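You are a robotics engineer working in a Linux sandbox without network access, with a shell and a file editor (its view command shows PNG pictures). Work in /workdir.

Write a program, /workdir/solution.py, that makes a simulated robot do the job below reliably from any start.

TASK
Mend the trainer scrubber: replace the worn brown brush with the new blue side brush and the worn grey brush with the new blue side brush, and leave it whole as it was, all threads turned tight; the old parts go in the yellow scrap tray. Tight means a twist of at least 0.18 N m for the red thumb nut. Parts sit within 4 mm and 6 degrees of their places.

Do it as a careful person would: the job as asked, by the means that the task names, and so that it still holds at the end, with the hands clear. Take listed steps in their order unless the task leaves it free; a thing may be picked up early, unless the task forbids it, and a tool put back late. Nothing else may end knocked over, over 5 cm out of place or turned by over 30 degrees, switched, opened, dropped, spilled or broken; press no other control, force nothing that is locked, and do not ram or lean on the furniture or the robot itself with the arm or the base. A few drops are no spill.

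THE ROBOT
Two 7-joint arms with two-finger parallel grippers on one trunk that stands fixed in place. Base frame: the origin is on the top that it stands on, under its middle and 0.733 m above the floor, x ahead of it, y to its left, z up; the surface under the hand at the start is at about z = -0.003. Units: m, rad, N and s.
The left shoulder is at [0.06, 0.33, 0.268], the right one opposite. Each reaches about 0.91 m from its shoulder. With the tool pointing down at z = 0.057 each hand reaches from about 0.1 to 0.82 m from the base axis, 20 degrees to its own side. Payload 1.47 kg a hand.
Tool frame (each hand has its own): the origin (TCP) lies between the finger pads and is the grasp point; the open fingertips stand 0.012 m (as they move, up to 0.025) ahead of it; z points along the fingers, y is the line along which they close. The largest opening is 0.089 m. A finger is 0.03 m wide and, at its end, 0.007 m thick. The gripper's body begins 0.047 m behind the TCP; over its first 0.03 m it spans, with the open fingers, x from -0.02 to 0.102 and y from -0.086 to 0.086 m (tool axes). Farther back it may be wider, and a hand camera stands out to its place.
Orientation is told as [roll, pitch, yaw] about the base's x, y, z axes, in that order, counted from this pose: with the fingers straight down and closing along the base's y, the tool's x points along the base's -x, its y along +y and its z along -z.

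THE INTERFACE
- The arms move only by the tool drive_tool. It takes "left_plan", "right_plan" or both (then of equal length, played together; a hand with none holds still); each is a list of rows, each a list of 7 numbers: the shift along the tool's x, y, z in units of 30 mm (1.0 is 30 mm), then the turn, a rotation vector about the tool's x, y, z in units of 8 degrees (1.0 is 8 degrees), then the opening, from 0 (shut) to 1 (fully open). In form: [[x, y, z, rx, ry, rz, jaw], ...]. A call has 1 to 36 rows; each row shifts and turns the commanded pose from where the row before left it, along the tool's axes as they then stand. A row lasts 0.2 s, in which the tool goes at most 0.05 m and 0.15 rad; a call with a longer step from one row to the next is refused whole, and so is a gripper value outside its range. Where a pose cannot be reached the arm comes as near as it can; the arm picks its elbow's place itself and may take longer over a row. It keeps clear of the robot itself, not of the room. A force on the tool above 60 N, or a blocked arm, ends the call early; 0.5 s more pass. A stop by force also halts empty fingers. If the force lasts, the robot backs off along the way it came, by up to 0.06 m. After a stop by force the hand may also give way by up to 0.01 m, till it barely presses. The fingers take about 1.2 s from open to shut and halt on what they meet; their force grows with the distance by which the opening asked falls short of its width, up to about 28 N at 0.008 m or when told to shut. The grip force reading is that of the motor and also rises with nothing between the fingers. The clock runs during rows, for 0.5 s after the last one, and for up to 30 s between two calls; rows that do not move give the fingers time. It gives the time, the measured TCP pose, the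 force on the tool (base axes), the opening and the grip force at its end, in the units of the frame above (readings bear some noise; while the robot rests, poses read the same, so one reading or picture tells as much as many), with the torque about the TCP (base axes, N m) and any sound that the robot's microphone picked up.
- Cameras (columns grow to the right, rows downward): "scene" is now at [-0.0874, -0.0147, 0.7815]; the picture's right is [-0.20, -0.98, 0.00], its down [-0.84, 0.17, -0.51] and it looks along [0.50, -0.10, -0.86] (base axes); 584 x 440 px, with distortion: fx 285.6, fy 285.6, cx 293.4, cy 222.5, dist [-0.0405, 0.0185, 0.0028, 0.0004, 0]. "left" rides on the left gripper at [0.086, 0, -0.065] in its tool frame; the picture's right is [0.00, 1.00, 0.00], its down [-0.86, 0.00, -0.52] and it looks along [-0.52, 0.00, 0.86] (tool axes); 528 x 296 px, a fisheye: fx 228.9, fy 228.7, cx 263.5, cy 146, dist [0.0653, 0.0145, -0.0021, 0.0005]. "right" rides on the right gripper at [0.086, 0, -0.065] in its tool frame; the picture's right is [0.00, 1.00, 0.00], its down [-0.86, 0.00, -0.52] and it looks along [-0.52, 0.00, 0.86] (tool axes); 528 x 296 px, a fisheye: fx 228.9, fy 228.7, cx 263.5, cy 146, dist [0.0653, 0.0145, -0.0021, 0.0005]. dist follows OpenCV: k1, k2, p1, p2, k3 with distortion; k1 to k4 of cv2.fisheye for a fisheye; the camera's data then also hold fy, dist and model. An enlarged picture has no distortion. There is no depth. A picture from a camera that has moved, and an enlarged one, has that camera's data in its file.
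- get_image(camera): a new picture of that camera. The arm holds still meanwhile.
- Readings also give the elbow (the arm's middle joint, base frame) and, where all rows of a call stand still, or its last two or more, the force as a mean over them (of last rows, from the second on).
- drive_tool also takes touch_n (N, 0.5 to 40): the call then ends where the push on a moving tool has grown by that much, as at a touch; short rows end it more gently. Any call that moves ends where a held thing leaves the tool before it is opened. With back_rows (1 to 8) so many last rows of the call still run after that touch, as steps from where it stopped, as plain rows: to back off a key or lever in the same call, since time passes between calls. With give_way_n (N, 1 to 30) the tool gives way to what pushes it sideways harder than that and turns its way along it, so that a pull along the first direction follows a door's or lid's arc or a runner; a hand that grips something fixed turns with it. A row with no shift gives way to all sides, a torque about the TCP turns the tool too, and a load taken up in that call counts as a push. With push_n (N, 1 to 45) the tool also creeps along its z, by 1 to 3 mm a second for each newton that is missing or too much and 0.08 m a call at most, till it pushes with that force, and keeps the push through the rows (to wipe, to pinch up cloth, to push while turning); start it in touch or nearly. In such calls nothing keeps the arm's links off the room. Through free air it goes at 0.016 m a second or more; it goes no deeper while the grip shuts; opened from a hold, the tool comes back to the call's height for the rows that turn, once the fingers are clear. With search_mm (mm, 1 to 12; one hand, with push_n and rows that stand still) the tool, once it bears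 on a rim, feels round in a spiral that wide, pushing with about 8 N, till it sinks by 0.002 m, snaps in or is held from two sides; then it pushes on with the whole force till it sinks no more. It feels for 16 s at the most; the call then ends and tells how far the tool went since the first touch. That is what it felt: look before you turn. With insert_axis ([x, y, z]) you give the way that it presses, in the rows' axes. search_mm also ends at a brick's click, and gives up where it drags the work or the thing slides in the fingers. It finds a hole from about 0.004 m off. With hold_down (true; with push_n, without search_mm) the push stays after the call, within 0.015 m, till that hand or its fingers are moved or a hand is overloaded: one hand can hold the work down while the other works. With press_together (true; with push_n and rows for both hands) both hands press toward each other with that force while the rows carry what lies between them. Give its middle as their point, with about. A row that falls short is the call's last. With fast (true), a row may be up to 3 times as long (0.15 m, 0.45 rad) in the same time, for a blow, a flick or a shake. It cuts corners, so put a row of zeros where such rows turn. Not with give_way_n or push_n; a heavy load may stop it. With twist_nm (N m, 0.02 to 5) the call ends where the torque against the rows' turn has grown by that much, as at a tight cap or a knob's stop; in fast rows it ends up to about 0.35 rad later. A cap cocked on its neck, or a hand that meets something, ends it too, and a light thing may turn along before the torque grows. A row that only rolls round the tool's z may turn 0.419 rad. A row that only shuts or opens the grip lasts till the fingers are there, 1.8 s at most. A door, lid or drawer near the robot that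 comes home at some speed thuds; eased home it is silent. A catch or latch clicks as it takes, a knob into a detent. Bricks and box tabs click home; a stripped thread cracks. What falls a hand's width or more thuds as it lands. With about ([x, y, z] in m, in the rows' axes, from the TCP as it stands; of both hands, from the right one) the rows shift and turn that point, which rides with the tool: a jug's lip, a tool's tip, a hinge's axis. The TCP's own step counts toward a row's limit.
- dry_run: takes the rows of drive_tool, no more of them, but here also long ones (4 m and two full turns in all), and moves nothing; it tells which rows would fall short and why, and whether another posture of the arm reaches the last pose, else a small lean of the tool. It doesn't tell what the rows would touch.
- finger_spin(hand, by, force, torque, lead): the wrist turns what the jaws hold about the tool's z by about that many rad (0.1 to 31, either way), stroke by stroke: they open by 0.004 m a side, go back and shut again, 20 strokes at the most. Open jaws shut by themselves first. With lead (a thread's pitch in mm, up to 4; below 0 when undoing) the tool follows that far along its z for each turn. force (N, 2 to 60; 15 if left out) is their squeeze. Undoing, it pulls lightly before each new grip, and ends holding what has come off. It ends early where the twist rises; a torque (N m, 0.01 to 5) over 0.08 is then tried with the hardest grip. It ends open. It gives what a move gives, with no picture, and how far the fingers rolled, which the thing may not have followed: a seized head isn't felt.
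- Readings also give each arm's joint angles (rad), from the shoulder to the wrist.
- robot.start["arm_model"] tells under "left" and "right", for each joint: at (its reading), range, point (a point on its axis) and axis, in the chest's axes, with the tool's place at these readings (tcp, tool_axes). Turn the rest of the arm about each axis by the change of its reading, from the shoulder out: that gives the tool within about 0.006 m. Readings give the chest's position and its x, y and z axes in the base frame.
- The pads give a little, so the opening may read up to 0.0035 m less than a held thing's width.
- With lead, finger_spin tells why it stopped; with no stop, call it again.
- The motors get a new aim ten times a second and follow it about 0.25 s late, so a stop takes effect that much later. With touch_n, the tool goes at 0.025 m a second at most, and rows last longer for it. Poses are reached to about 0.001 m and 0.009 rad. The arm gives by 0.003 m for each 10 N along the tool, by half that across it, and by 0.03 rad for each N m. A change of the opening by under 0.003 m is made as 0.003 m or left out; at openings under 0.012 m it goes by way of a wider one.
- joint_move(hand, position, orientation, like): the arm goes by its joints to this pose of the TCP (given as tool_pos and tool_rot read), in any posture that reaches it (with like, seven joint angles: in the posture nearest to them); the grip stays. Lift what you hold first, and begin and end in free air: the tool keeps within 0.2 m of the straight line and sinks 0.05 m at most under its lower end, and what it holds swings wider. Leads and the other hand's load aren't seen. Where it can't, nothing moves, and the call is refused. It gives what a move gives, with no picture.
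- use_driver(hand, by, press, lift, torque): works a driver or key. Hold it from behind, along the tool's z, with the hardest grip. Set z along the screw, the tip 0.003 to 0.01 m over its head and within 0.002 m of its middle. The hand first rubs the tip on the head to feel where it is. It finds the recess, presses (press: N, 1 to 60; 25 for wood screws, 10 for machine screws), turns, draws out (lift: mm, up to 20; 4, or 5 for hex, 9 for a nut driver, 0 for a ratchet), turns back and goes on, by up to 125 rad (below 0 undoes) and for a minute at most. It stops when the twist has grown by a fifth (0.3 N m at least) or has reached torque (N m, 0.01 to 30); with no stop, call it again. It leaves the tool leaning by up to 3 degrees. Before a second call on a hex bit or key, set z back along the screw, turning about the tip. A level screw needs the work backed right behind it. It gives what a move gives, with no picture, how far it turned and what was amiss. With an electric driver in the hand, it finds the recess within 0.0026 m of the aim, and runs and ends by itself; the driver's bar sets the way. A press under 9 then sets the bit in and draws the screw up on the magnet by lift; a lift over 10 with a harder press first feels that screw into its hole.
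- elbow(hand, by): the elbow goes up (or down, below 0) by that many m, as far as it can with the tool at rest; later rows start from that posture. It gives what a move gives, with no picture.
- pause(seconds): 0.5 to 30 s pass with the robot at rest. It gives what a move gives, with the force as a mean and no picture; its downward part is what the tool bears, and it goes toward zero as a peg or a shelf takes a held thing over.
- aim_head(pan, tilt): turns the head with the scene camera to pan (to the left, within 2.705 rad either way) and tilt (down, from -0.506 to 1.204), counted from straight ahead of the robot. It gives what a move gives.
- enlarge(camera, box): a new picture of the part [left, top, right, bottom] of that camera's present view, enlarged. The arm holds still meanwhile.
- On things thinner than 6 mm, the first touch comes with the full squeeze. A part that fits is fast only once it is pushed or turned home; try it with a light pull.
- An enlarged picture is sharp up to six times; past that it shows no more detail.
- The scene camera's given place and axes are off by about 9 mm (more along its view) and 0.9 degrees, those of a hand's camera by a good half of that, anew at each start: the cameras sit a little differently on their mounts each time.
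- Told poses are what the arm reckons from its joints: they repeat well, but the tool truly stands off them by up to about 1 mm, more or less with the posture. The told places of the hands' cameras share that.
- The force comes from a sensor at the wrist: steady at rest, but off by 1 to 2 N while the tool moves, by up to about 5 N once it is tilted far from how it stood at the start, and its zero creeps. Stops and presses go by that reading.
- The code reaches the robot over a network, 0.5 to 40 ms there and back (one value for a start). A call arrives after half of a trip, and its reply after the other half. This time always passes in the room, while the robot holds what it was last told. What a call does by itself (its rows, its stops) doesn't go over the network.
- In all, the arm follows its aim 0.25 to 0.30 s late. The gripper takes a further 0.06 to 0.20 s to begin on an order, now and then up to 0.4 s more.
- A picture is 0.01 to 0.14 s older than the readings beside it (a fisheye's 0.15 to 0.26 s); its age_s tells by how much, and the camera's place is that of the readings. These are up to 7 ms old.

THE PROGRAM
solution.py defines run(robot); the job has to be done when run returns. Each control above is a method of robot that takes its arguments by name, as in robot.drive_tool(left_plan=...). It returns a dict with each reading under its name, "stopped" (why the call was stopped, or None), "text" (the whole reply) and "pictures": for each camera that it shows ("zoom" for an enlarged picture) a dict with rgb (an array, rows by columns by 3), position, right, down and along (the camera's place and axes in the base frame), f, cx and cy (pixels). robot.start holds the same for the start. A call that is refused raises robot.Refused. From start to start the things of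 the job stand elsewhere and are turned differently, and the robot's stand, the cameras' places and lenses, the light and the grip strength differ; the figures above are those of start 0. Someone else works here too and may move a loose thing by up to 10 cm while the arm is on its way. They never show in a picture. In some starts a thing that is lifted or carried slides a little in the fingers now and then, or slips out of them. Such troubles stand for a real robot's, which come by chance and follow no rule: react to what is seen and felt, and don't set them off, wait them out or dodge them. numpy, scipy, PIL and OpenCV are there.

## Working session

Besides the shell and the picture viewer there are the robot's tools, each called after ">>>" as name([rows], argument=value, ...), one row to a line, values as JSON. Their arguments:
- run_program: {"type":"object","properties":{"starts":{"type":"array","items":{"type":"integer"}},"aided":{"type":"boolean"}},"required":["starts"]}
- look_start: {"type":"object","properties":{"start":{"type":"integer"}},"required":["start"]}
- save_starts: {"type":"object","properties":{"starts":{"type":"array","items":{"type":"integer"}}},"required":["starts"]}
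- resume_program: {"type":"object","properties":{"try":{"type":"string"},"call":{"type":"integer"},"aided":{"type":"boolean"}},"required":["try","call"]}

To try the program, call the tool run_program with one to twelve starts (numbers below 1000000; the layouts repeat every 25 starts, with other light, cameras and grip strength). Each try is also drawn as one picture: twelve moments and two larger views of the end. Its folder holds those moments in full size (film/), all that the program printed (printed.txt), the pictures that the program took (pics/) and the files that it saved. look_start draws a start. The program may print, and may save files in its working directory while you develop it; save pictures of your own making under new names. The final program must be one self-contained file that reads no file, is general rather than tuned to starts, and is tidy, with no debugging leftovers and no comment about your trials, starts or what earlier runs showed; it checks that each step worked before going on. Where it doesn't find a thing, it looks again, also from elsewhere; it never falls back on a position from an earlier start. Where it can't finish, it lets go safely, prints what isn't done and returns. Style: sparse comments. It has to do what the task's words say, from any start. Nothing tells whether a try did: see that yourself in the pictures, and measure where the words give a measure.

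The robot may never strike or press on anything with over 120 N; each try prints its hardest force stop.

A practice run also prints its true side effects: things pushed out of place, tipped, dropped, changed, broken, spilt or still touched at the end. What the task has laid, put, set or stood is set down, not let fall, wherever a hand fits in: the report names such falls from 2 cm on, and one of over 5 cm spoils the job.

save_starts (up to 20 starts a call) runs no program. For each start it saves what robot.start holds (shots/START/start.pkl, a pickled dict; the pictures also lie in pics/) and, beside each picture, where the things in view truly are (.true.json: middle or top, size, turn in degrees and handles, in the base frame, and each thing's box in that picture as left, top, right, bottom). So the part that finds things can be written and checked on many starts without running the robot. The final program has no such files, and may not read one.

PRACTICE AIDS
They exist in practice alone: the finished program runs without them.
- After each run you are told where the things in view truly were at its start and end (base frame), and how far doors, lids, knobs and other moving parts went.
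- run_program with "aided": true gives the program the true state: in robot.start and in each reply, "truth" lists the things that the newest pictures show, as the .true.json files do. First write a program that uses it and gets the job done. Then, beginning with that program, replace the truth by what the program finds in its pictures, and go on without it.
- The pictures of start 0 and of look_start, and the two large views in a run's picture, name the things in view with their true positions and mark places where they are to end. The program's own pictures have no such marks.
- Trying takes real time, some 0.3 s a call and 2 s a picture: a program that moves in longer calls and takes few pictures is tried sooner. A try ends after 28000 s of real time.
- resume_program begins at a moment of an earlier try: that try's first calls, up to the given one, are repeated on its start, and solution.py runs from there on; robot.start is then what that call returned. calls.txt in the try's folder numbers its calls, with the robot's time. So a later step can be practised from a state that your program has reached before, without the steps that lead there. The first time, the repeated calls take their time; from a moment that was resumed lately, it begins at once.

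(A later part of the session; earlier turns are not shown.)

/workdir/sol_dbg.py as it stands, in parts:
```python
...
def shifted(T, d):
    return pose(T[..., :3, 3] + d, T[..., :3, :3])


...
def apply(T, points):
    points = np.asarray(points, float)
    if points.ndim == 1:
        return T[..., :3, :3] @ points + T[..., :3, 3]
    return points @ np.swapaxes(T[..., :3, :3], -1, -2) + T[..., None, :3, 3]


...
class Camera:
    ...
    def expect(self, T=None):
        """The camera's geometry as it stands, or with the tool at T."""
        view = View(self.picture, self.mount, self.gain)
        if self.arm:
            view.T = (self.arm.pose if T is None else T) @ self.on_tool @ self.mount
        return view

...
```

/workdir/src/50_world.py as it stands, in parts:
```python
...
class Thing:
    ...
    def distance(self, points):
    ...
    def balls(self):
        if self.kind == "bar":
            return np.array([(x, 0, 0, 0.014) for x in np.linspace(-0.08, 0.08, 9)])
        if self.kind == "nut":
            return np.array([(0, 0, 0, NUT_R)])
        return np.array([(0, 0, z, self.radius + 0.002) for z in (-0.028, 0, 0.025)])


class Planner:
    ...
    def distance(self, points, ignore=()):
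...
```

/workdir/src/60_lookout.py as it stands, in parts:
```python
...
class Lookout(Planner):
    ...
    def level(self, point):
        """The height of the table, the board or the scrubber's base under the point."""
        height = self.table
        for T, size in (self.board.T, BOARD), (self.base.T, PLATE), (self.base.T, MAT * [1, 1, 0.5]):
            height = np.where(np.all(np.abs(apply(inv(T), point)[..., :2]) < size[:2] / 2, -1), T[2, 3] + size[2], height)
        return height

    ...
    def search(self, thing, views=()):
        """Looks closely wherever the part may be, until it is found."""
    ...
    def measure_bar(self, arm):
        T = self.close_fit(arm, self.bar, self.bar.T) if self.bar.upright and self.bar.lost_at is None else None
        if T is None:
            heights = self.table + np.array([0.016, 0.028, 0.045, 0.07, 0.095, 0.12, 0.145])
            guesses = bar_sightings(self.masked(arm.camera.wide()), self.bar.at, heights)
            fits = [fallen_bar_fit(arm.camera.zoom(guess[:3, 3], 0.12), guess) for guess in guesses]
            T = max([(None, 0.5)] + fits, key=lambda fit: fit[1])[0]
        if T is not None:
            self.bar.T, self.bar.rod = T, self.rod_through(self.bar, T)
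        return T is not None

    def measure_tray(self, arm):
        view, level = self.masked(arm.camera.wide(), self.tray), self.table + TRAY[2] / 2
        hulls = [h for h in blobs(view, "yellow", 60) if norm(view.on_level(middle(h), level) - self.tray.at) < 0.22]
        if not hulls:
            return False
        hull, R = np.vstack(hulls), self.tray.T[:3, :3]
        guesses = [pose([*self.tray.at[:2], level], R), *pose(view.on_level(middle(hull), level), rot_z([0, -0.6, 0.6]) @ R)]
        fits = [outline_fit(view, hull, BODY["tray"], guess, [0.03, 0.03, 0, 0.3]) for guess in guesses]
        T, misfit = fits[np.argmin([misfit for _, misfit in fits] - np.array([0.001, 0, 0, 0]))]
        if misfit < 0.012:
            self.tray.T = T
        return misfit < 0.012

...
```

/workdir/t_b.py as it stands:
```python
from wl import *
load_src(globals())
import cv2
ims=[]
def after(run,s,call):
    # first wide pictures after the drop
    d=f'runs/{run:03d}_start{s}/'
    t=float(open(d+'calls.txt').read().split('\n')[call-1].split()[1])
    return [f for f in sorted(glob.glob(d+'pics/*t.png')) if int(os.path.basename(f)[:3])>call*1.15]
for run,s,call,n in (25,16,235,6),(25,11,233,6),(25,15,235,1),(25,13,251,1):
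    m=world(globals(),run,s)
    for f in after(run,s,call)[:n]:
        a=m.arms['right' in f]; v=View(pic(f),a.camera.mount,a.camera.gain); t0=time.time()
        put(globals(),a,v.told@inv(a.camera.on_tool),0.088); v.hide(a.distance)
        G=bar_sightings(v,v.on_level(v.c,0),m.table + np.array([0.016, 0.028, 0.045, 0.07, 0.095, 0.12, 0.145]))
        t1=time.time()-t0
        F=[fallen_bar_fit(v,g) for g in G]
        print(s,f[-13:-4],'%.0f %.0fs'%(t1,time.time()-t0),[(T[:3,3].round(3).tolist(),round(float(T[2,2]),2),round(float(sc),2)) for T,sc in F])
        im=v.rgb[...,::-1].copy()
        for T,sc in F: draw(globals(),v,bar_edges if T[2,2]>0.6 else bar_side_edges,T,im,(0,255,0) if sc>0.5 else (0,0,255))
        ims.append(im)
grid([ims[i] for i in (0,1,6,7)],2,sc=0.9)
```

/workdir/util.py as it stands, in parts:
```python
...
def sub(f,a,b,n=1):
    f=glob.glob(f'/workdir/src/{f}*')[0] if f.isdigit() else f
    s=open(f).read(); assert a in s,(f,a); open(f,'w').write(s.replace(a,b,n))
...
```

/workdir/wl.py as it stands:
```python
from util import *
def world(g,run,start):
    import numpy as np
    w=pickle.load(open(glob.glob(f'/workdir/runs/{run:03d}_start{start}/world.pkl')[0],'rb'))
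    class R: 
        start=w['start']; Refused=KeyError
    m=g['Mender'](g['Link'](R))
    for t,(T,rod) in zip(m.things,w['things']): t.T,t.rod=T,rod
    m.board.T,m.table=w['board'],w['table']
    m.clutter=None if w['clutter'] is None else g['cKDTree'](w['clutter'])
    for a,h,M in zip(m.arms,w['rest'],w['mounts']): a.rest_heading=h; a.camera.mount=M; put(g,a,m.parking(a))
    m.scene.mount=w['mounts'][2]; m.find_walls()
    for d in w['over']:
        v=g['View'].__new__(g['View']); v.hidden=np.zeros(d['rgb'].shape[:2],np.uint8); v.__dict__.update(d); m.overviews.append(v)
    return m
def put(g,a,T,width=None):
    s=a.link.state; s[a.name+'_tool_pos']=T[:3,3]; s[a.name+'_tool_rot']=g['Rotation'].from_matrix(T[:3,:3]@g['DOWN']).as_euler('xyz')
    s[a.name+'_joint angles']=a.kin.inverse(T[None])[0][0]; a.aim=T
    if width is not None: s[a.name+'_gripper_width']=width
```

```bash
cd /workdir; cat src/70_handler.py src/80_job.py
```

```text
# ---------------------------------------------------------------- carrying things

HOVER = {"nut": 0.055, "bar": 0.09, "new": 0.08, "worn": 0.08}


def opening(thing):
    return 2 * thing.radius + (0.009 if thing.cramped else 0.028 if thing.is_brush else 0.02)


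def grips(thing, straight=False):
    """(cost, tool pose in the part's axes) for each way to hold the part."""
    def leaning(height, degrees, back=0.0):
        return pose(UP * height, rot([0, np.radians(degrees), 0]) @ DOWN) @ pose(-UP * back)

    leans = [0] if straight else [0, *np.ravel(np.outer([15, 30, 40, 50, 60], [1, -1]))]
    if not thing.is_brush:
        # The lower corners of the fingertips stay just above the part's underside.
        heights = 0.002 + 0.015 * np.abs(np.sin(np.radians(leans))) + 0.012 * np.cos(np.radians(leans)) - thing.height / 2
        return [(0.3 * (degrees != 0) + abs(degrees) / 100, leaning(height, degrees, tip_ahead(2 * thing.radius) - 0.012))
                for degrees, height in zip(leans, heights)]
    if thing.upright:
        return [(0, leaning(0.037, 0))] + [(0.1 + abs(degrees) / 150, leaning(0.032, degrees)) for degrees in leans[1:]]
    return [(abs(degrees - 45) / 150 + 4 * abs(height), leaning(height, side * degrees, 0.004 + 0.01 * thing.cramped))
            for degrees in (45, 55, 35, 70, 90, 110, 130) for side in (1, -1)
            for height in (0.01, 0.026, -0.026)[:2 + thing.cramped] if not straight]


class Handler(Lookout):
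    """Picks parts up and sets them down."""

    def free_spots(self, thing, lying=False):
        """Poses on clear patches of the board or the table, and their costs."""
        grid = np.stack(np.meshgrid(np.arange(-0.36, 0.37, 0.02), np.arange(-0.36, 0.37, 0.02), 0), -1).reshape(-1, 3)
        spots = apply(self.base.T, grid)
        spots[:, 2] = self.level(spots) + (thing.radius if lying else thing.height / 2)
        if lying:
            turns = rot_z(np.linspace(-1.2, 1.2, 5)) @ rot([0, -np.pi / 2, 0])
        else:
            turns = self.base.T[:3, :3] @ rot_z(np.arange(4 if thing is self.bar else 1) * np.pi / 4)
        poses = pose(spots[:, None], turns).reshape(-1, 4, 4)
        balls = apply(poses, thing.balls()[:, :3])
        room = self.distance(balls, [thing]).min(1) - thing.radius
        if thing.kind == "nut" and self.bar.rod:
            for T in self.free_spots(self.bar)[0][:1]:
                room = np.minimum(room, box_distance(balls[:, 0], T, BAR) - thing.radius)
        clear = (room > 0.03) & (box_distance(poses[:, :3, 3], self.tray.T, TRAY * [1, 1, 9]) > 0)
        poses, balls, room = poses[clear], balls[clear], room[clear]
        rim = np.vstack([ring(thing.radius + 0.01, 0, 12), ring(0.008, 0, 4)])
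        patch = (balls[:, :, None] + rim).reshape(-1, balls.shape[1] * len(rim), 3)
        patch[..., 2] = self.level(patch)
        # The table surely spans whatever stands on it.
        standing = [apply(self.board.T, rounded_rect(BOARD, 0.01, 0)), apply(self.tray.T, BODY["tray"])]
        sides = ConvexHull(np.vstack(standing + [arm.kin.shoulder for arm in self.arms])[:, :2]).equations
        beyond = (balls[..., :2] @ sides[:, :2].T + sides[:, 2]).max((1, 2)) + thing.radius
        stretch = np.array([norm((poses[:, :3, 3] - arm.kin.shoulder)[:, :2]) for arm in self.arms])
        cost = (0.6 * norm(poses[:, :2, 3] - self.base.at[:2]) + 5 * np.maximum(0.07 - room, 0)
                + np.maximum(np.abs(stretch - 0.46) - 0.14, 0).sum(0) + 2 * np.maximum(beyond, 0)
                + 4 * np.clip(np.min([roughness(view, patch) for view in self.overviews], 0) - 0.05, 0, 0.2))
        usable, chosen = np.flatnonzero((beyond < 0.12) & (np.ptp(patch[..., 2], axis=1) == 0)), []
        for i in usable[np.argsort(cost[usable])]:
            if len(chosen) < 24 and all(np.abs(poses[i] - poses[k]).max() > 0.045 for k in chosen):
                chosen.append(i)
        return poses[chosen], cost[chosen]

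    def tray_spots(self, brush):
        spots = np.array([(x, y, 0.004 + (BRUSH_H - TRAY[2]) / 2) for x in (0, -0.022, 0.022) for y in (-0.05, 0.05)])
        poses = self.tray.T @ pose(spots)
        free = self.distance(poses[:, :3, 3], [brush, self.tray]) > brush.radius + 0.015
        cost = 5 * np.abs(spots[:, 0]) - 0.3 * norm(poses[:, :2, 3] - self.base.at[:2])
        return poses[free], (cost - cost.min())[free]

    def in_tray(self, thing):
        where = apply(inv(self.tray.T), thing.at)
        return bool(np.all(np.abs(where[:2]) < TRAY[:2] / 2 - 0.015) and where[2] < 0.045)

    def clearing(self, thing, T):
        """How far the part must rise from there to be free."""
        foot = T[2, 3] - thing.height / 2
        if self.rod_through(thing, T):
            return self.base.at[2] + STUD_Z + 0.015 - foot
        return 0.06 if self.tray.distance(T[:3, 3]) < 0.075 else 0.025

    def reach_for(self, arm, thing, grip, places):
        """The best of the places for the part held that way: its worth and the tool's pose."""
        targets, cost = places
        if not len(targets):
            return -np.inf, None
        spins = pose(R=rot_z(np.linspace(0, 2 * np.pi, 2 if thing is self.bar else 24, endpoint=False)))
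        poses = targets[:, None] @ spins @ grip
        rise = np.broadcast_to([[self.clearing(thing, T)] for T in targets], poses.shape[:2])
        rod = self.rod_through(thing, targets[0])
        ignore = [t for t in self.things if t is thing or rod and (t.rod == rod or t is self.bar and t.rod)]
        merit = self.merit(arm, poses, opening(thing), ignore=ignore)
        for way in poses @ pose(-UP * HOVER[thing.kind]), shifted(poses, rise[..., None] * UP):
            ok = merit > 0
            if ok.any():
                merit[ok] = np.minimum(merit[ok], self.merit(arm, way[ok], opening(thing), ignore=ignore))
        outward = unit((poses[..., :3, 3] - arm.kin.shoulder) * [1, 1, 0])
        ease = 0.03 * np.sum(poses[..., :3, 0] * outward, -1) - 0.03 - 0.8 * np.abs(poses[..., 2, 1])
        worth = np.where(merit > 0, merit + ease - np.reshape(cost, (-1, 1)), -np.inf)
        return worth.max(), poses.reshape(-1, 4, 4)[worth.argmax()]

    def plan(self, thing, places, straight=False):
        """The arm, grip and tool pose with which the part is best taken to one of the places."""
        best, best_worth = None, -np.inf
        for (cost, grip), arm in itertools.product(grips(thing, straight), self.arms):
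            if 1 - cost < best_worth:
                continue
            taking, grasp = self.reach_for(arm, thing, grip, (thing.T[None], 0))
            if taking - cost > best_worth:
                placing = self.reach_for(arm, thing, grip, places)[0]
                worth = min(taking, placing) - cost - 0.05 * self.is_parked(arm)
                if worth > best_worth:
                    best, best_worth = (arm, grip, grasp), worth
        return best

    def stages(self, thing, onward, straight, lying):
        """The free spots from which the part could be taken on to those places."""
        (poses, cost), here, good = self.free_spots(thing, lying), thing.T, []
        for thing.T in poses:
            good.append(self.plan(thing, onward, straight) is not None)
        thing.T = here
        return poses[good], cost[good]

    def fetch(self, thing, places, for_rod=False):
        """Picks the part up so that it can go to the places; if need be, it is first set down elsewhere."""
        for _ in range(12):
            if not thing.is_brush and thing.T[2, 2] < 0.6:
                self.tip_over(thing)
                continue
            goals = places(thing)
            plan = direct = self.plan(thing, goals, for_rod)
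            for straight, lying in (for_rod, False), (False, not thing.upright):
                if not plan:
                    goals = self.stages(thing, goals, straight, lying)
                    plan = self.plan(thing, goals)
            if not plan and not thing.cramped:
                thing.cramped = True
                continue
            if not plan:
                self.shunned.clear()
                raise Trouble(f"no hand gets at the {thing.name}")
            arm = plan[0]
            with contextlib.suppress(NoWay):
                if direct and (for_rod or thing.rod) and self.inspector is not arm:
                    self.inspect(arm)
                else:
                    self.pick_up(thing, *plan)
            if arm.load and direct:
                return arm
            if arm.load:
                self.set_aside(arm, goals)
        raise Trouble(f"the {thing.name} could not be picked up")

    def tip_over(self, thing):
        """Nudges a flat part that stands on its edge over onto a face."""
        options = []
        for arm, way, spin in itertools.product(self.arms, (1, -1), (1, -1)):
            push = way * unit(thing.T[:3, 2] * [1, 1, 0])
            at_top = pose(thing.at + UP * (thing.radius - 0.006 + tip_ahead(0)),
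                          rot_z(np.arctan2(push[1], push[0]) + spin * np.pi / 2) @ DOWN)
            poses = shifted(at_top, np.outer([-0.026, -0.026, 0.008], push) + np.outer([0.08, 0, 0], UP))
            room = min(self.distance(thing.at[None] + push * 0.02, [thing])[0], self.headroom(thing.at + push * 0.025), 0.02)
            options.append((self.merit(arm, poses, 0, ignore=[thing]).min() * (0.1 + max(room, 0) / 0.02), arm, poses))
        worth, arm, poses = max(options, key=lambda option: option[0])
        if worth <= 0:
            raise Trouble(f"no hand gets at the {thing.name}")
        arm.jaw = 0
        self.travel(arm, poses[0])
        if not arm.move(poses[1], 0.005, touch_n=4):
            arm.move(poses[2], 0.005, touch_n=6)
        arm.shift(UP * 0.08, 0.02)
        thing.lost_at = thing.at
        self.search(thing)

    def pick_up(self, thing, arm, grip, grasp):
        """Leaves the hand empty if the part has moved so that the grasp must be planned anew."""
        planned, hover = thing.T, pose(-UP * HOVER[thing.kind])
        arm.jaw = opening(thing)
        self.travel(arm, grasp @ hover)
        if not self.measure(arm, thing):
            return self.search(thing)
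        axis = 0 if thing is self.bar else 2
        was, now = planned[:3, axis], thing.T[:3, axis]
        if not thing.is_brush:
            now = now * np.sign(now @ was)
        if norm(thing.at - planned[:3, 3]) > 0.012 or angle_between(was, now) > 0.15:
            return
        grasp = pose(thing.at, swing(was, now)) @ pose(-planned[:3, 3]) @ grasp
        arm.home_in(grasp @ pose(-UP * 0.6 * HOVER[thing.kind]))
        if arm.move(grasp, 0.005, touch_n=4) and norm((arm.pose - grasp)[:3, 3]) > 0.004:
            self.shunned += [(arm, T) for T in grasp @ pose(R=rot_z([0, np.pi])) if not thing.rod]
            for other in self.things:
                if other.kind in HOVER and not other.rod and norm(other.at - thing.at) < 0.15:
                    other.lost_at = other.at
            raise Trouble(f"the hand met something on its way down to the {thing.name}")
        arm.set_jaw(0)
        self.check_grip(arm, thing)
        arm.load = thing, inv(grip)
        self.lift(arm)

    def lift(self, arm):
        thing = arm.load[0]
        if thing.rod:
            self.inspector = None
        goal = thing.at[2] + self.clearing(thing, thing.T)
        for _ in range(4):
            rise = goal - (arm.pose @ arm.load[1])[2, 3]
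            if rise < 0.006:
                thing.rod = 0
                return
            arm.shift(UP * rise, 0.005, touch_n=10)
            self.measure_load(arm)
        raise Trouble(f"the {thing.name} is caught on something")

    def levelled(self, arm, target):
        """The tool's pose, near its present one, that has the held part in the target's place."""
        thing, held = arm.load
        R = (arm.pose @ held)[:3, :3]
        R = swing(R[:, 2], target[:3, 2]) @ R
        if thing is self.bar:
            R = swing(R[:, 0], target[:3, 0] * np.sign(R[:, 0] @ target[:3, 0])) @ R
        return pose(target[:3, 3], R) @ inv(held)

    def carry(self, arm, places, height):
        """Brings the held part over the best place that there is a way to; gives that place."""
        thing, held = arm.load
        for _ in range(12):
            worth, tool = self.reach_for(arm, thing, inv(held), places)
            if worth == -np.inf:
                break
            with contextlib.suppress(NoWay):
                self.travel(arm, shifted(tool, UP * height))
                return tool @ held
        raise NoWay(f"the {arm.name} hand finds no place for the {thing.name}")

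    def set_aside(self, arm, *preferred):
        thing = arm.load[0]
        for places in itertools.chain(preferred, (self.free_spots(thing, lying) for lying in (False, True))):
            with contextlib.suppress(NoWay):
                return self.set_down(arm, self.carry(arm, places, 0.03))
        raise Trouble(f"there is no free place for the {thing.name}")

    def put_in_tray(self, arm):
        for _ in range(4):
            planned, target = self.tray.T, self.carry(arm, self.tray_spots(arm.load[0]), 0.06)
            if not self.measure_tray(arm):
                self.tray.lost_at = self.tray.at
                raise Trouble("the scrap tray is not where it was")
            if norm((self.tray.T @ inv(planned) @ target - target)[:3, 3]) < 0.012:
                return self.set_down(arm, target)
        raise Trouble("the scrap tray does not keep its place")

    def set_down(self, arm, target):
        thing = arm.load[0]
        self.measure_load(arm)
        tool = self.levelled(arm, target)
        arm.move(pose([*tool[:2, 3], arm.aim[2, 3]], tool[:3, :3]))
        near = shifted(tool, UP * 0.008)
        if not (arm.move(near, 0.004, touch_n=3.5) or arm.move(shifted(tool, -UP * 0.016), 0.002, touch_n=3.5)):
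            raise Trouble(f"there is nothing to bear the {thing.name} there")
        self.measure_load(arm)
        if (arm.pose @ arm.load[1])[2, 3] > target[2, 3] + 0.25 * thing.height + 0.003:
            self.things.append(Thing("obstacle", "obstacle", shifted(target, -UP * BRUSH_H / 2)))
            raise Trouble(f"something is in the way of the {thing.name}")
        self.let_go(arm, target)

    def let_go(self, arm, T):
        """Opens, draws back, and looks how the part has come to stand."""
        thing = arm.load[0]
        thing.cramped = False
        arm.set_jaw(arm.width + 0.005)
        arm.set_jaw(opening(thing) - 0.004)
        arm.load, thing.T, thing.rod = None, T, self.rod_through(thing, T)
        arm.move(arm.aim @ pose(-UP * HOVER[thing.kind]), 0.015)
        if not self.measure(arm, thing):
            self.search(thing)

    def slide_on(self, arm, rod, seat):
        """Lowers the held part over the stud until it rests at the seat."""
        thing, held = arm.load
        worth, tool = self.reach_for(arm, thing, inv(held), (seat[None], 0))
        if worth == -np.inf:
            raise Trouble(f"this hand cannot bring the {thing.name} to its place")
        rise = UP * self.clearing(thing, seat)
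        seen = max(self.rods, key=lambda r: self.rods[r].at @ tool[:3, 0]) if thing is self.bar else rod
        beside = [[0, 0.035, -0.01], [0, -0.035, -0.01]] if thing is self.bar else [[-0.055, 0, -0.01], [-0.03, 0.05, -0.01], [-0.03, -0.05, -0.01]]
        beside = shifted(tool, rise) @ pose(beside)
        self.travel(arm, beside[np.argmax(self.merit(arm, beside, arm.width))])
        self.inspector = None
        seat = shifted(seat, (self.sight_stud(arm, seen) - self.rods[seen].at) * (0.5 if thing is self.bar else 0.8))
        self.measure_load(arm)
        arm.home_in(shifted(self.levelled(arm, seat), rise - UP * 0.005), 0.0003)
        # Once it is over the stud, a part may rub on its way down.
        legs = (max(rise[2] - 0.023, 0.008), 0.003, 4), (0.008, 0.004, 11), (-0.01, 0.002, 4 if thing in self.nuts else 7)
        for _ in range(4):
            for gap, step, force in legs:
                drop = (arm.pose @ arm.load[1])[2, 3] - seat[2, 3] - gap
                if drop > 0.0015 and arm.shift(-UP * drop, step, touch_n=force):
                    break
            else:
                raise Trouble(f"the {thing.name} found no seat")
            self.measure_load(arm)
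            off = (arm.pose @ arm.load[1] - seat)[:3, 3]
            if off[2] < 0.002:
                return shifted(seat, off * [1, 1, 0])
            arm.follow([arm.aim] * 3, push_n=6, search_mm=4)
        raise Trouble(f"the {thing.name} does not go over the stud")

    def recover(self):
        """Frees the hands after a step has gone wrong."""
        self.inspector = None
        for arm in self.arms:
            if self.is_parked(arm) and not arm.load:
                continue
            self.link("pause", seconds=1.5)
            arm.aim = arm.pose
            if arm.load and (arm.width < 2 * arm.load[0].radius - 0.012 or not self.back_out(arm)):
                arm.load[0].lost_at, arm.load = (arm.pose @ arm.load[1])[:3, 3], None
            if arm.load:
                arm.load[0].rod = 0
                self.set_aside(arm)
            else:
                arm.set_jaw(max(arm.jaw, arm.width + 0.01))
                self.back_out(arm)

    def unload_here(self, arm):
        arm.shift(UP * (self.table - arm.aim[2, 3]), 0.004, touch_n=3.5)
        arm.set_jaw(opening(arm.load[0]))
        arm.load[0].T, arm.load = arm.pose @ arm.load[1], None
        self.back_out(arm)

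    def back_out(self, arm):
        """Raises the hand until it is clear; tells whether nothing held it back."""
        for _ in range(10):
            higher = shifted(arm.aim, UP * 0.02)
            _, spare, room = self.judge(arm, np.array([arm.aim, higher]), arm.width, arm.load, on_the_way=True)
            if room[0] > 0.015 or spare[1] < 0.004:
                break
            if arm.move(higher, 0.003, touch_n=6):
                return False
        return True


# ---------------------------------------------------------------- the job

STROKE_END = 2.15
TIGHT = 0.3
LEAD = PITCH / (2 * np.pi)


class Mender(Handler):
    def reach_round(self, nut, wrist):
        """Centres a hand on the nut, as seen from two sides, and lowers it; gives the arm and the nut's gap."""
        def ease(arm):
            poses = arm.above(nut.at + UP * 0.075, np.linspace(-2.2, 2.2, 5))
            return self.merit(arm, poses, 0.05).min() - abs(norm((nut.at - arm.kin.shoulder)[:2]) - 0.45) - 0.1 * self.is_parked(arm)

        arm = max(self.arms, key=ease)
        arm.jaw, half_turn = opening(nut), np.sign(wrist) * np.pi
        self.travel(arm, arm.above(nut.at + UP * 0.07, wrist - half_turn))
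        first = self.sight_nut(arm.camera, nut.at)[1]
        arm.roll(-half_turn)
        second = self.sight_nut(arm.camera, nut.at)[1]
        seat = self.seat(nut, nut.rod)[:3, 3]
        centre = (first + second) / 2
        if norm(first - second) > 0.004 or norm((centre - seat)[:2]) > 0.008:
            raise Trouble("the scrubber has moved")
        gap = np.clip(centre[2] - seat[2], 0, THREAD)
        R = swing(arm.pose[:3, 2], -UP) @ arm.pose[:3, :3]
        grasp = pose([*centre[:2], seat[2] + gap - NUT_H / 2 + 0.0025 + tip_ahead(2 * NUT_R)], R)
        arm.home_in(shifted(grasp, UP * 0.02), 0.0003)
        if arm.shift(-UP * 0.02, 0.004, touch_n=4):
            raise Trouble(f"the hand met something on its way down to the {nut.name}")
        arm.home_in(grasp, 0.0004, 2)
        self.inspector = None
        return arm, gap

    def regrip(self, arm, nut, wrist):
        if abs(arm.wrist - wrist) > 0.3:
            arm.set_jaw(2 * NUT_R + 0.009)
            arm.roll(arm.wrist - wrist)
        arm.set_jaw(0)
        self.check_grip(arm, nut)

    def unscrew(self, nut):
        if not nut.rod:
            return
        arm, gap = self.reach_round(nut, -STROKE_END)
        nut.to_turn = gap / LEAD
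        for stroke in range(13):
            self.regrip(arm, nut, -STROKE_END)
            begun = arm.wrist
            if stroke == 0:
                arm.roll(-0.35, turn=0.06, twist_nm=1.5)
            angle = STROKE_END - arm.wrist
            if arm.roll(-angle, -angle * LEAD, twist_nm=0.4):
                raise Trouble(f"the {nut.name} binds")
            nut.to_turn = min(nut.to_turn + STROKE_END - begun, THREAD / LEAD)
            if nut.to_turn > THREAD / LEAD - 2 and not arm.shift(UP * 0.007, 0.001, touch_n=3.5):
                arm.load, nut.T = (nut, inv(grips(nut)[0][1])), self.seat(nut, nut.rod)
                self.lift(arm)
                return self.set_aside(arm)
        raise Trouble(f"the {nut.name} does not come off")

    def take_off_bar(self):
        if self.bar.rod:
            self.set_aside(self.fetch(self.bar, self.free_spots))

    def scrap(self, brush):
        if not self.in_tray(brush):
            self.put_in_tray(self.fetch(brush, self.tray_spots))
        if not self.in_tray(brush):
            raise Trouble(f"the {brush.name} is not in the tray")

    def put_on(self, thing, rod):
        def seated():
            return thing.rod and abs(thing.at[2] - self.seat(thing, rod)[2, 3]) < 0.004

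        if thing.rod:
            self.search(thing)
        if not seated():
            arm = self.fetch(thing, lambda _: (self.seat(thing, rod)[None], 0), for_rod=True)
            self.let_go(arm, self.slide_on(arm, rod, self.seat(thing, rod)))
        if not seated():
            raise Trouble(f"the {thing.name} does not sit in its place")

    def screw_on(self, nut, rod):
        if not nut.rod:
            arm = self.fetch(nut, lambda _: (self.seat(nut, rod)[None], 0), for_rod=True)
            T = self.slide_on(arm, rod, shifted(self.seat(nut, rod), UP * THREAD))
            axis, angles = (arm.pose @ arm.load[1])[:3, 3], np.linspace(0, np.clip(arm.wrist + 2.6, 0.2, 1.5), 12)[1:]
            arm.follow(pose(axis - np.outer(angles * LEAD + 0.0005, UP), rot_z(-angles)) @ pose(-axis) @ arm.aim)
            nut.to_turn = THREAD / LEAD - angles[-1]
            self.let_go(arm, T)
            if not nut.rod:
                raise Trouble(f"the {nut.name} did not stay on its stud")
        arm, gap = self.reach_round(nut, STROKE_END)
        lowest = arm.aim[2, 3] - gap
        nut.to_turn = min(nut.to_turn, gap / LEAD + 4)
        while nut.to_turn > 2.5:
            self.regrip(arm, nut, STROKE_END)
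            angle = min(arm.wrist + STROKE_END, nut.to_turn - 2.4)
            nut.to_turn -= angle
            if arm.roll(angle, min(angle * LEAD, arm.aim[2, 3] - lowest), twist_nm=0.12):
                break
        self.tighten(arm, nut)

    def tighten(self, arm, nut):
        """Spins the nut on until it has twice withstood the twist, and looks that it is down on the bar."""
        withstood = 0
        for _ in range(8):
            reply = self.link("finger_spin", hand=arm.name, by=8, lead=PITCH * 1000, force=20, torque=TIGHT)
            arm.aim, arm.jaw = arm.pose, arm.width
            withstood += "torque asked for" in (reply["stopped"] or "")
            if withstood == 2:
                break
        arm.shift(UP * HOVER["nut"], 0.015)
        if withstood < 2 or self.sight_nut(arm.camera, nut.at)[1][2] > self.seat(nut, nut.rod)[2, 3] + 0.0025:
            raise Trouble(f"the {nut.name} is not tight on the bar")

    def persist(self, step, *arguments):
        """Does the step; after a mishap, frees the hands, finds things again and has another go."""
        self.shunned.clear()
        for tries_left in range(5, -1, -1):
            try:
                if tries_left < 5:
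                    self.recover()
                    self.inspect(min(self.arms, key=lambda arm: norm(arm.pose[:3, 3] - self.base.at)))
                    for thing in self.things:
                        if thing.lost_at is not None:
                            self.search(thing)
                return step(*arguments)
            except Exception:
                if not tries_left:
                    raise

    def mend(self):
        steps = [(f"undo the {nut.name}", self.unscrew, nut) for nut in self.nuts]
        steps.append(("take off the tie bar", self.take_off_bar))
        for rod, worn, new in zip(self.rods, self.worn, self.new):
            steps += [(f"put the {worn.name} in the tray", self.scrap, worn), (f"fit the {new.name}", self.put_on, new, rod)]
        steps.append(("put the tie bar back", self.put_on, self.bar, 1))
        steps += [(f"screw the {nut.name} on tight", self.screw_on, nut, rod) for rod, nut in zip(self.rods, self.nuts)]
        try:
            self.survey()
            while steps:
                self.persist(*steps[0][1:])
                steps.pop(0)
            print("The scrubber is mended.")
        except Exception as trouble:
            print(f"Stopped: {trouble}. Not done: {'; '.join(step[0] for step in steps)}.")
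                self.recover()
        for arm in sorted(self.arms, key=self.is_parked):
            with contextlib.suppress(Trouble):
                if arm.load:
                    self.unload_here(arm)
                self.park(arm)


def run(robot):
    Mender(Link(robot)).mend()
```

```bash
cd /workdir; sed -n 1,50p src/10_geom.py; cat exp/drop.py; cat exp/dbg.py
```

```text
"""Mends the trainer scrubber: nuts and tie bar off, brushes changed, bar and nuts back on."""
import contextlib
import itertools

import cv2
import numpy as np
from scipy.optimize import least_squares
from scipy.spatial import ConvexHull, cKDTree
from scipy.spatial.distance import cdist
from scipy.spatial.transform import Rotation

UP = np.array([0.0, 0.0, 1.0])
DOWN = np.diag([-1.0, 1.0, -1.0])
SPAN = 0.0888

# Sizes of the parts. Heights on the scrubber count from its underside.
NUT_R, NUT_H = 0.016, 0.017
PITCH, THREAD = 0.00125, 0.0075
BAR = np.array([0.184, 0.026, 0.015])
BRUSH_R, WORN_R, BRUSH_H = 0.028, 0.025, 0.101
HUB_R, FOOT_R, BORE_R, HOLE_R = 0.014, 0.02, 0.007, 0.005
PLATE, MAT = np.array([0.22, 0.13, 0.018]), np.array([0.07, 0.12, 0.09])
ROD_X, SHOULDER_Z, STUD_Z = 0.072, 0.121, 0.149
SEAT_Z = SHOULDER_Z + BAR[2]
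TRAY = np.array([0.14, 0.2, 0.04])
BOARD = np.array([0.52, 0.23, 0.012])


class Trouble(Exception):
    """A step did not work."""


class NoWay(Trouble):
    """An arm has no clear way to where it should go."""


# ---------------------------------------------------------------- geometry

def unit(v):
    v = np.asarray(v, float)
    return v / np.maximum(np.linalg.norm(v, axis=-1, keepdims=True), 1e-12)


def norm(v):
    return np.linalg.norm(v, axis=-1)


def wrap(a):
    return (a + np.pi) % (2 * np.pi) - np.pi


_DROP={'bar':0.6,'worn':0.4,'new':0.2,'nut':0.0}
_follow=Arm.follow; _D={'n':0,'rng':None}
def _follow_drop(self,poses,**o):
    if _D['rng'] is None: _D['rng']=np.random.default_rng(int(abs(self.pose[0,3])*1e6+abs(self.pose[2,3])*1e4))
    rng=_D['rng']
    if self.load and len(poses)>8 and not o and _D['n']<3 and rng.random()<_DROP[self.load[0].kind]:
        _D['n']+=1; k=min(rng.integers(1,len(poses)-3),30)
        rows=self.rows(np.asarray(poses[:k+3]))
        for r in rows[-3:]: r[6]=min(1,(self.width+0.02)/SPAN)
        self.link('drive_tool',**{self.name+'_plan':rows}); self.aim=self.pose; self.jaw=0
        _follow(self,[self.aim]); log('!! DROP',_fmt(self.load[0]),self.pose[:3,3])
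        if self.width<0.01: raise Trouble('slip')
        return self.move(poses[-1])
    return _follow(self,poses,**o)
Arm.follow=_follow_drop
import re, time, pickle, traceback, functools
np.set_printoptions(precision=4,suppress=True,linewidth=200)
_f=open('log.txt','w'); _t0=time.time(); _G={'depth':0,'truth':{},'n':0,'link':None}
def log(*a):
    L=_G['link']
    print('%d %.0fs'%(_G['n'],L.state['clock'] if L else 0),' '*_G['depth']+' '.join(map(str,a)),file=_f,flush=True)
def _fmt(x):
    if isinstance(x,Thing): return x.name.replace(' ','_')
    if isinstance(x,(Arm,Camera)): return x.name
    if isinstance(x,np.ndarray):
        if x.shape==(4,4): return 'T%s z%s yaw%.1f'%(x[:3,3],x[:3,2].round(3),np.degrees(np.arctan2(x[1,0],x[0,0])))
        return str(x) if x.size<=7 else 'arr%s'%(x.shape,)
    if isinstance(x,(tuple,list)): return '('+', '.join(map(_fmt,x[:4]))+')'
    if isinstance(x,(float,np.floating)): return '%.4g'%x
    if isinstance(x,(int,str,bool,np.bool_,type(None))): return str(x)
    return getattr(x,'__name__',type(x).__name__)
_KIND={'trainer scrubber base':'base','silver tie bar':'bar','blue side brush':'new','red thumb nut':'nut','worn brown brush':'worn','worn grey brush':'worn','yellow scrap tray':'tray','scrubber work board':'board'}
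def _err(kind,T):
    c=[t for t in _G['truth'] if _KIND.get(t['name'])==kind]
    if not c or T is None: return ''
    p=T[:3,3]+UP*{'base':STUD_Z/2,'board':0.006}.get(kind,0)
    t=min(c,key=lambda t:norm(t['centre']-p))
    return 'ERR %s %s yaw %.1f tilt %s/%.1f'%(kind,((p-t['centre'])*1e3).round(1),np.degrees(wrap(np.arctan2(T[1,0],T[0,0])-np.radians(t['yaw']))),t.get('tilt'),np.degrees(angle_between(T[:3,2],UP)))
_call=Link.__call__
def _logged_call(self,control,**k):
    _G['link']=self; _G['n']+=1
    try: r=_call(self,control,**k)
    except Trouble as e: log('!! refused',e); raise
    if re.search('sound|thud|crack|click',r['text']): log('!! SOUND',[l for l in r['text'].split('\n') if re.search('sound|thud|crack|click',l)])
    if 'leant' in r['text']: log('!! LEANT',[l for l in r['text'].split('\n') if 'leant' in l])
    M=_G.get('m')
    for n,o in (M.walls if M else ()):
        for a in M.arms:
            g=o-np.array(a.read('elbow'))@n-0.1
            if g<_G.get('gap',0.025)-0.003: _G['gap']=g; log('!! WALLGAP',a.name,round(g,3),a.joints[:3])
    if _G['n']<12 and control=='drive_tool': log('ELB',r['left_elbow'],r['right_elbow'])
    if r.get('pictures') and 'truth' in r: _G['truth']=r['truth']
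    opts={a:b for a,b in k.items() if 'plan' not in a}
    if (control=='drive_tool' and (opts or r['stopped'])) or control in('finger_spin','elbow','joint_move'):
        h=k.get('hand') or ('left' if 'left_plan' in k else 'right')
        extra=[l for l in r['text'].split('\n') if not l.startswith(('left','right','chest','head','clock','stopped','stops so'))]
        log('.',control[:6],h[0],opts,r[h+'_tool_pos'],'F',r[h+'_contact_force'],'T',r[h+'_ft_torque'],'w',r[h+'_gripper_width'],'j',r[h+'_joint angles'][2::4],re.sub(r'; the commanded.*','',r['stopped'] or '')[11:110],'rolled %s'%r['fingers rolled'] if 'fingers rolled' in r else extra or '')
    return r
Link.__call__=_logged_call
def _trace(cls,name,after=None,enter=True):
    f=getattr(cls,name,None) if cls else globals().get(name)
    if f is None: return
    @functools.wraps(f)
    def g(*a,**k):
        args=' '.join(_fmt(x) for x in a[1:])
        if enter: log('>',name,args)
        _G['depth']+=1
        try: r=f(*a,**k)
        except Exception as e:
            _G['depth']-=1; log('!!',name,e if isinstance(e,Trouble) else 'EXC '+traceback.format_exc()[-600:]); raise
        _G['depth']-=1
        if r is not None or after: log('<',name,'' if enter else args.split(' ')[0],'=',_fmt(r),after(r,*a) if after else '')
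        return r
    setattr(cls,name,g) if cls else globals().__setitem__(name,g)
_trace(None,'edge_fit',enter=False)
_trace(Camera,'calibrate',lambda r,c,*a:'mount %s %s'%(c.mount[:3,3]*1e3,np.degrees(rotvec(c.mount[:3,:3]))),False)
_trace(Planner,'travel')
_trace(Lookout,'measure_tray',enter=False)
for _n in 'calibrate feel look_at head_sweep search lying_fit'.split(): _trace(Lookout,_n)
for _n in 'find_scrubber inspect tell_ends'.split(): _trace(Lookout,_n,lambda r,s,*a:_fmt(s.base.T)+_err('base',s.base.T))
_trace(Lookout,'calibrate_scene',lambda r,s:_fmt(inv(s.base.T)@s.board.T))
_trace(Lookout,'measure',lambda r,s,arm,t:'%s rod %d %s'%(_fmt(t.T),t.rod,_err(t.kind,t.T)))
_trace(Lookout,'measure_load',lambda r,s,arm:_fmt(arm.load[1])+_err(arm.load[0].kind,arm.pose@arm.load[1]))
def _dump(r,s):
    pickle.dump(dict(start={k:v for k,v in s.link.robot.start.items()},things=[(t.T,t.rod) for t in s.things],board=s.board.T,table=s.table,clutter=None if s.clutter is None else s.clutter.data,
      rest=[a.rest_heading for a in s.arms],mounts=[a.camera.mount for a in s.arms]+[s.scene.mount],over=[v.__dict__ for v in s.overviews]),open('world.pkl','wb'))
    return 'rt %.0f'%(time.time()-_t0)
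_trace(Lookout,'survey',_dump)
if 'Mender' in globals():
    for _n,_v in list(vars(Mender).items())+list(vars(Handler).items()):
        if callable(_v) and not _n.startswith('__') and _n not in('clearing','reach_for','levelled','in_tray','regrip','tray_spots','free_spots','mend','plan'): _trace(Mender,_n)
_trace(Lookout,'find_walls',lambda r,s:(_G.__setitem__('m',s),s.walls)[1])
```

```bash
cd /workdir; cat src/50_world.py
```

```text
# ---------------------------------------------------------------- the work place

REST_REACH = 0.45


class Thing:
    """T is the pose of its middle, or of the underside for base and board; rod is -1, 1, or 0 if loose."""

    def __init__(self, kind, name, T=None, rod=0):
        self.kind, self.name, self.T, self.rod = kind, name, T, rod
        self.radius = {"nut": NUT_R, "new": BRUSH_R, "worn": WORN_R, "bar": BAR[1] / 2}.get(kind, 0.006)
        self.height = {"nut": NUT_H, "bar": BAR[2], "rod": STUD_Z, "tray": TRAY[2]}.get(kind, BRUSH_H)
        self.is_brush = kind in ("new", "worn")
        self.lost_at, self.cramped, self.to_turn = None, False, 0.0

    @property
    def at(self):
        return self.T[:3, 3]

    @property
    def top(self):
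        return apply(self.T, UP * self.height / 2)

    @property
    def upright(self):
        return self.T[2, 2] > 0.9

    def distance(self, points):
        if self.kind == "base":
            return np.minimum(box_distance(points, self.T, PLATE * [1, 1, 2]), box_distance(points, self.T, MAT))
        if self.kind == "tray":
            return np.maximum(box_distance(points, self.T, TRAY),
                              -box_distance(points, self.T @ pose(UP * 0.484), [*TRAY[:2] - 0.006, 1.0]))
        if self.kind in ("bar", "board"):
            return box_distance(points, self.T, BAR if self.kind == "bar" else BOARD * [1, 1, 2])
        return cylinder_distance(points, self.T, self.radius, self.height)

    def balls(self):
        if self.kind == "bar":
            return np.array([(x, 0, 0, 0.014) for x in np.linspace(-0.08, 0.08, 9)])
        if self.kind == "nut":
            return np.array([(0, 0, 0, NUT_R)])
        return np.array([(0, 0, z, self.radius + 0.002) for z in (-0.028, 0, 0.025)])


class Planner:
    """Knows what stands where, and finds poses and ways that keep clear of it."""

    def __init__(self, link):
        self.link = link
        self.arms = [Arm(link, "left"), Arm(link, "right")]
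        self.things, self.walls, self.shunned = [], [], []
        self.table, self.clutter, self.wary = -0.004, None, False
        self.board = Thing("board", "work board")

    def other(self, arm):
        return self.arms[arm is self.arms[0]]

    def parking(self, arm):
        turn = rot_z(arm.rest_heading)
        return pose(arm.kin.shoulder + turn @ [REST_REACH - 0.8 * arm.rest_rise, 0, 0.2 + arm.rest_rise], turn @ rot_z(np.pi) @ DOWN)

    def headroom(self, points):
        d = points[..., 2] - self.table
        return d if self.board.T is None else np.minimum(d, self.board.distance(points))

    def distance(self, points, ignore=()):
        held = [a.load[0] for a in self.arms if a.load]
        mast = np.multiply.outer(np.interp(points[..., 2], [0.25, 0.7], [0, -0.16]), [1, 0])
        d = norm(points[..., :2] - mast) - 0.05
        for thing in self.things:
            if thing not in ignore and thing not in held and thing.T is not None:
                d = np.minimum(d, thing.distance(points))
        if self.clutter is not None:
            clear = self.clutter.query(points, distance_upper_bound=0.2)[0] - 0.015
            for thing in self.things:
                if thing.cramped:
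                    clear += 0.02 * (norm(points - thing.at) < 0.12)
            d = np.minimum(d, clear)
        for arm in self.arms:
            d = np.minimum(d, cylinder_distance(points, pose(arm.kin.shoulder * [1, 1, 0]), 0.075, 0.3))
        return d

    def distance_to_arms(self, arm, points, other_parked):
        other = self.other(arm)
        if not other_parked:
            return other.distance(points) - 0.02
        T = self.parking(other)
        return arm_distance(points, T, other.kin.inverse(T[None])[1], 0.03) - 0.02

    def judge(self, arm, poses, width, load=None, ignore=(), on_the_way=False):
        """Joint angles, stretch to spare and clearance for each pose; below zero where out of reach."""
        q, joints, spare = arm.kin.inverse(poses)
        room, ok = np.full(len(poses), -1.0), spare > 0.004
        if ok.any():
            fingers, body = hand_balls(width)
            balls = [fingers - [0, 0, 0, 0.008], body]
            if load:
                carried = load[0].balls()
                balls.append(np.c_[apply(load[1], carried[:, :3]), carried[:, 3]])
            balls = np.vstack(balls)
            hand, (links, radii) = apply(poses[ok], balls[:, :3]), link_balls(joints[ok])
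            points = np.concatenate([hand, links], 1)
            radii = np.r_[balls[:, 3], radii]
            d = np.minimum(self.distance(points, ignore), self.distance_to_arms(arm, points, not on_the_way)) - radii
            height, aslant = self.headroom(points), poses[ok, 2, 2:3] > -0.99
            floor = height - radii if on_the_way else np.where(height > 0.0075 * aslant, 3 * (height - radii), 0)
            own = cylinder_distance(hand, pose(arm.kin.shoulder), 0.09, 0.24) - balls[:, 3]
            room[ok] = np.min([d.min(1), floor.min(1), own.min(1)], 0)
        return q, spare, np.minimum(room, self.wall_room(poses, q, joints))

    def wall_room(self, poses, q, joints):
        room, outward = np.ones(len(poses)), unit((joints[:, 4] - joints[:, 0]) * [1, 1, 0])
        for normal, offset in self.walls:
            # An upper arm that leans back may be swung to either side.
            swung = 0.17 * np.maximum(-q[:, 1], 0) * (1 - (outward @ normal) ** 2)
            room = np.minimum(room, 2 * (offset - joints[:, 3] @ normal - 0.1 - swung))
            room = np.minimum(room, offset - np.maximum(poses[:, :3, 3] @ normal, joints[:, 5] @ normal) - 0.05)
        return room

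    def merit(self, arm, poses, width, load=None, ignore=()):
        """Above zero for poses that can be taken up, and 1 for those with ample room and reach."""
        q, spare, room = self.judge(arm, poses.reshape(-1, 4, 4), width, load, ignore)
        stretch = norm((apply(poses.reshape(-1, 4, 4), -0.247 * UP) - arm.kin.shoulder)[:, :2])
        terms = [(room - 0.006) / 0.025, (spare - 0.004) / 0.02, (2.8 - np.abs(q[:, 6])) / 0.5,
                 (np.abs(q[:, 5]) - 0.05) / 0.3, (stretch - 0.1) / 0.22]
        for T in (T for hand, T in self.shunned if hand is arm):
            apart = inv(T) @ poses.reshape(-1, 4, 4)
            terms[0][(norm(apart[:, :3, 3]) < 0.04) & (np.trace(apart, axis1=1, axis2=2) > 3.6)] = -1
        terms = np.minimum(terms, 1)
        return np.where(terms.min(0) > 0, 0.5 * (terms.min(0) + terms.mean(0)), -1).reshape(poses.shape[:-2])

    def sweep(self, arm, A, B, extra_turn, straight, step):
        """Poses from A to B, on a straight line or round the shoulder."""
        def split(T):
            d, z = T[:3, 3] - arm.kin.shoulder, T[:3, 2]
            heading, lean = np.arctan2(d[1], d[0]), swing(-UP, z)
            spin = rotvec(lean.T @ T[:3, :3] @ DOWN)[2]
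            return np.r_[heading, norm(d[:2]), d[2], spin, rotvec(lean) @ rot_z(heading)]

        def poses_at(s):
            v = a + s[:, None] * (b - a)
            p = arm.kin.shoulder + np.c_[v[:, 1] * np.cos(v[:, 0]), v[:, 1] * np.sin(v[:, 0]), v[:, 2]]
            if straight:
                p = A[:3, 3] + s[:, None] * (B[:3, 3] - A[:3, 3])
            return pose(p, rot((rot_z(v[:, 0]) @ v[:, 4:, None])[..., 0]) @ rot_z(v[:, 3]) @ DOWN)

        a, b = split(A), split(B)
        turn = wrap(b[3] - a[3])
        b[3] = a[3] + turn - extra_turn * 2 * np.pi * (1 if turn >= 0 else -1)
        fine = poses_at(np.linspace(0, 1, 21))
        steps = inv(fine[:-1]) @ fine[1:]
        n = int(np.ceil(20 * max(norm(steps[:, :3, 3]).max() / step, norm(rotvec(steps[:, :3, :3])).max() / 0.14)))
        return poses_at(np.linspace(0, 1, max(n, 1) + 1)[1:])

    def raised(self, arm, T, height):
        """The pose lifted to that height, and moved toward or from the shoulder as reach and room demand."""
        if height <= T[2, 3]:
            return T
        rise = height - T[2, 3]
        inward = unit((arm.kin.shoulder - T[:3, 3]) * [1, 1, 0])
        options = shifted(T, UP * rise + np.outer([0, 0.25, -0.25, 0.5, -0.5, 0.8, 1.2], inward * rise))
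        q, joints, spare = arm.kin.inverse(options)
        return options[np.argmax(np.where(spare > 0.008, np.minimum(self.wall_room(options, q, joints), 0.02), -1))]

    def route(self, arm, goal):
        start, step = arm.aim, 0.025 if arm.load else 0.04

        def judge(poses):
            return self.judge(arm, poses, arm.width, arm.load, on_the_way=True)

        ends = judge(np.array([start, goal]))[2]
        ends = np.clip(ends, -0.03, 0.03) - 0.004
        low, best = min(start[2, 3], goal[2, 3]), (-0.02, None)
        # Loose things may have been moved, so longer ways go over them all.
        cruise = self.table + 0.16 + (arm.load[0].height * 0.6 if arm.load else 0)
        cruise = max(low, cruise) if norm(goal[:2, 3] - start[:2, 3]) > 0.03 else low
        for height in np.r_[cruise + [0, 0.03, 0.06, 0.1, 0.14, 0.18, 0.23, 0.3], np.arange(cruise, low, -0.03) - 0.03]:
            A, B = self.raised(arm, start, height), self.raised(arm, goal, height)
            up = line(start, A, step) if A is not start else np.empty((0, 4, 4))
            down = line(B, goal, step) if B is not goal else np.empty((0, 4, 4))
            for extra_turn, straight in itertools.product((0, 1), (True, False)):
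                across = self.sweep(arm, A, B, extra_turn, straight, step)
                poses = np.concatenate([up, across, down])
                q, _, room = judge(poses)
                wrist = np.abs(np.unwrap(np.r_[arm.joints[6], q[:, 6]]))
                if wrist[-1] > np.pi or wrist.max() > max(3.0, wrist[:2].max() + 0.1):
                    continue
                need = np.minimum(ends[0] + 0.4 * norm(across[:, :3, 3] - start[:3, 3]),
                                  ends[1] + 0.4 * norm(across[:, :3, 3] - goal[:3, 3]))
                need = np.r_[[ends[0]] * len(up), np.minimum(need, 0.026), [ends[1]] * len(down)]
                margin = (room - need).min()
                if margin >= 0:
                    return poses
                best = max(best, (margin, poses), key=lambda option: option[0])
        return best[1]

    def travel(self, arm, goal, within=0.0015):
        other = self.other(arm)
        if norm(goal[:3, 3] - self.parking(arm)[:3, 3]) > 0.01:
            self.park(other)
            if abs(arm.joints[2]) > 1.4 and not arm.load:
                self.park(arm)
        way = self.route(arm, goal)
        if way is None and self.is_parked(other):
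            other.rest_rise = 0.08
            self.park(other)
            way = self.route(arm, goal)
        if way is None:
            self.shunned.append((arm, goal))
            raise NoWay(f"there is no clear way for the {arm.name} arm")
        stopped = arm.follow(way, **({"touch_n": 10} if self.wary else {}))
        self.wary = bool(stopped)
        if stopped:
            raise Trouble(f"the {arm.name} arm was stopped on its way: {stopped}")
        sag = arm.kin.inverse(goal[None])[1][0, 3] - arm.read("elbow")
        if norm(sag) > 0.07 and sag[2] > 0.005:
            self.link("elbow", hand=arm.name, by=float(sag[2] + 0.02))
        arm.home_in(goal, within)

    def is_parked(self, arm):
        return norm(arm.pose[:3, 3] - self.parking(arm)[:3, 3]) < 0.02

    def park(self, arm):
        if not self.is_parked(arm):
            self.travel(arm, self.parking(arm), 0.005)
        if abs(arm.joints[2]) > 1 and not arm.load:
            with contextlib.suppress(Trouble):
                self.link("joint_move", hand=arm.name, position=arm.read("tool_pos"), orientation=arm.read("tool_rot"),
                          like=arm.kin.inverse(arm.pose[None])[0][0].tolist())
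                arm.aim = arm.pose
```

```bash
cd /workdir; cat > /tmp/e.py <<'E'
from util import *
sub('60','''            T = max([(None, 0.5)] + fits, key=lambda fit: fit[1])[0]
''','''            fits = [(T if T[2, 2] > 0.6 else self.bedded(T, arm.camera.expect().eye), score) for T, score in fits]
            T = max([(None, 0.5)] + [fit for fit in fits if fit[0] is not None], key=lambda fit: fit[1])[0]
''')
sub('60','''    def measure_tray(self, arm):''','''    def bedded(self, T, eye):
        """On its side the bar shows few edges, so it counts only where it would rest on a clear patch."""
        axis = apply(T, self.bar.balls()[:, :3])
        gap, sight = (axis[:, 2] - self.level(axis)).min() - self.bar.radius, T[:3, 3] - eye
        if abs(gap) < 0.016 and self.distance(axis, [self.bar]).min() > 0.008:
            return shifted(T, -gap * sight / sight[2])
        return None

    def measure_tray(self, arm):''')
sub('70','''        options = []
        for arm, way, spin in''','''        self.search(thing)
        if thing.T[2, 2] > 0.6:
            return
        options = []
        for arm, way, spin in''')
E
PYTHONPATH=. python /tmp/e.py
sed -i 's/        F=\[fallen_bar_fit(v,g) for g in G\]/        F=[fallen_bar_fit(v,g) for g in G]; F=[(T if T[2,2]>0.6 else m.bedded(T,v.eye),sc) for T,sc in F]; F=[f for f in F if f[0] is not None and f[1]>0.45]/' t_b.py; timeout 570 python t_b.py
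```

```text
16 283_right 10 18s [([0.491, -0.18, 0.023], -0.0, 0.58), ([0.171, -0.264, 0.017], -0.0, 0.49)]
16 290_right 10 18s []
16 297_right 10 18s []
16 304_right 10 18s []
16 311_right 11 19s [([0.49, -0.187, 0.013], -0.0, 0.64)]
16 318_right 11 19s [([0.479, -0.057, 0.04], -0.0, 0.53)]
11 280_right 10 18s []
11 287_right 10 17s []
11 294_right 9 16s []
11 301_right 9 16s []
11 308_right 9 16s []
11 315_right 9 17s []
15 281_right 10 17s [([0.457, -0.119, -0.001], 0.99, 0.67)]
13 298_right 10 18s [([0.519, -0.166, 0.008], 1.0, 0.62)]
```

```bash
cd /workdir; cat > /tmp/e.py <<'E'
from util import *
sub('60','''            fits = [(T if T[2, 2] > 0.6 else self.bedded(T, arm.camera.expect().eye), score) for T, score in fits]
''','''            eye = arm.camera.expect().eye
            fits = [(T, score) if T[2, 2] > 0.6 else (self.bedded(T, eye), score - 0.05) for T, score in fits]
''')
E
PYTHONPATH=. python /tmp/e.py; cat src/*.py exp/dbg.py > solution.py; python -c "import solution"; rm -f log.txt
```

```text
(no output)
```

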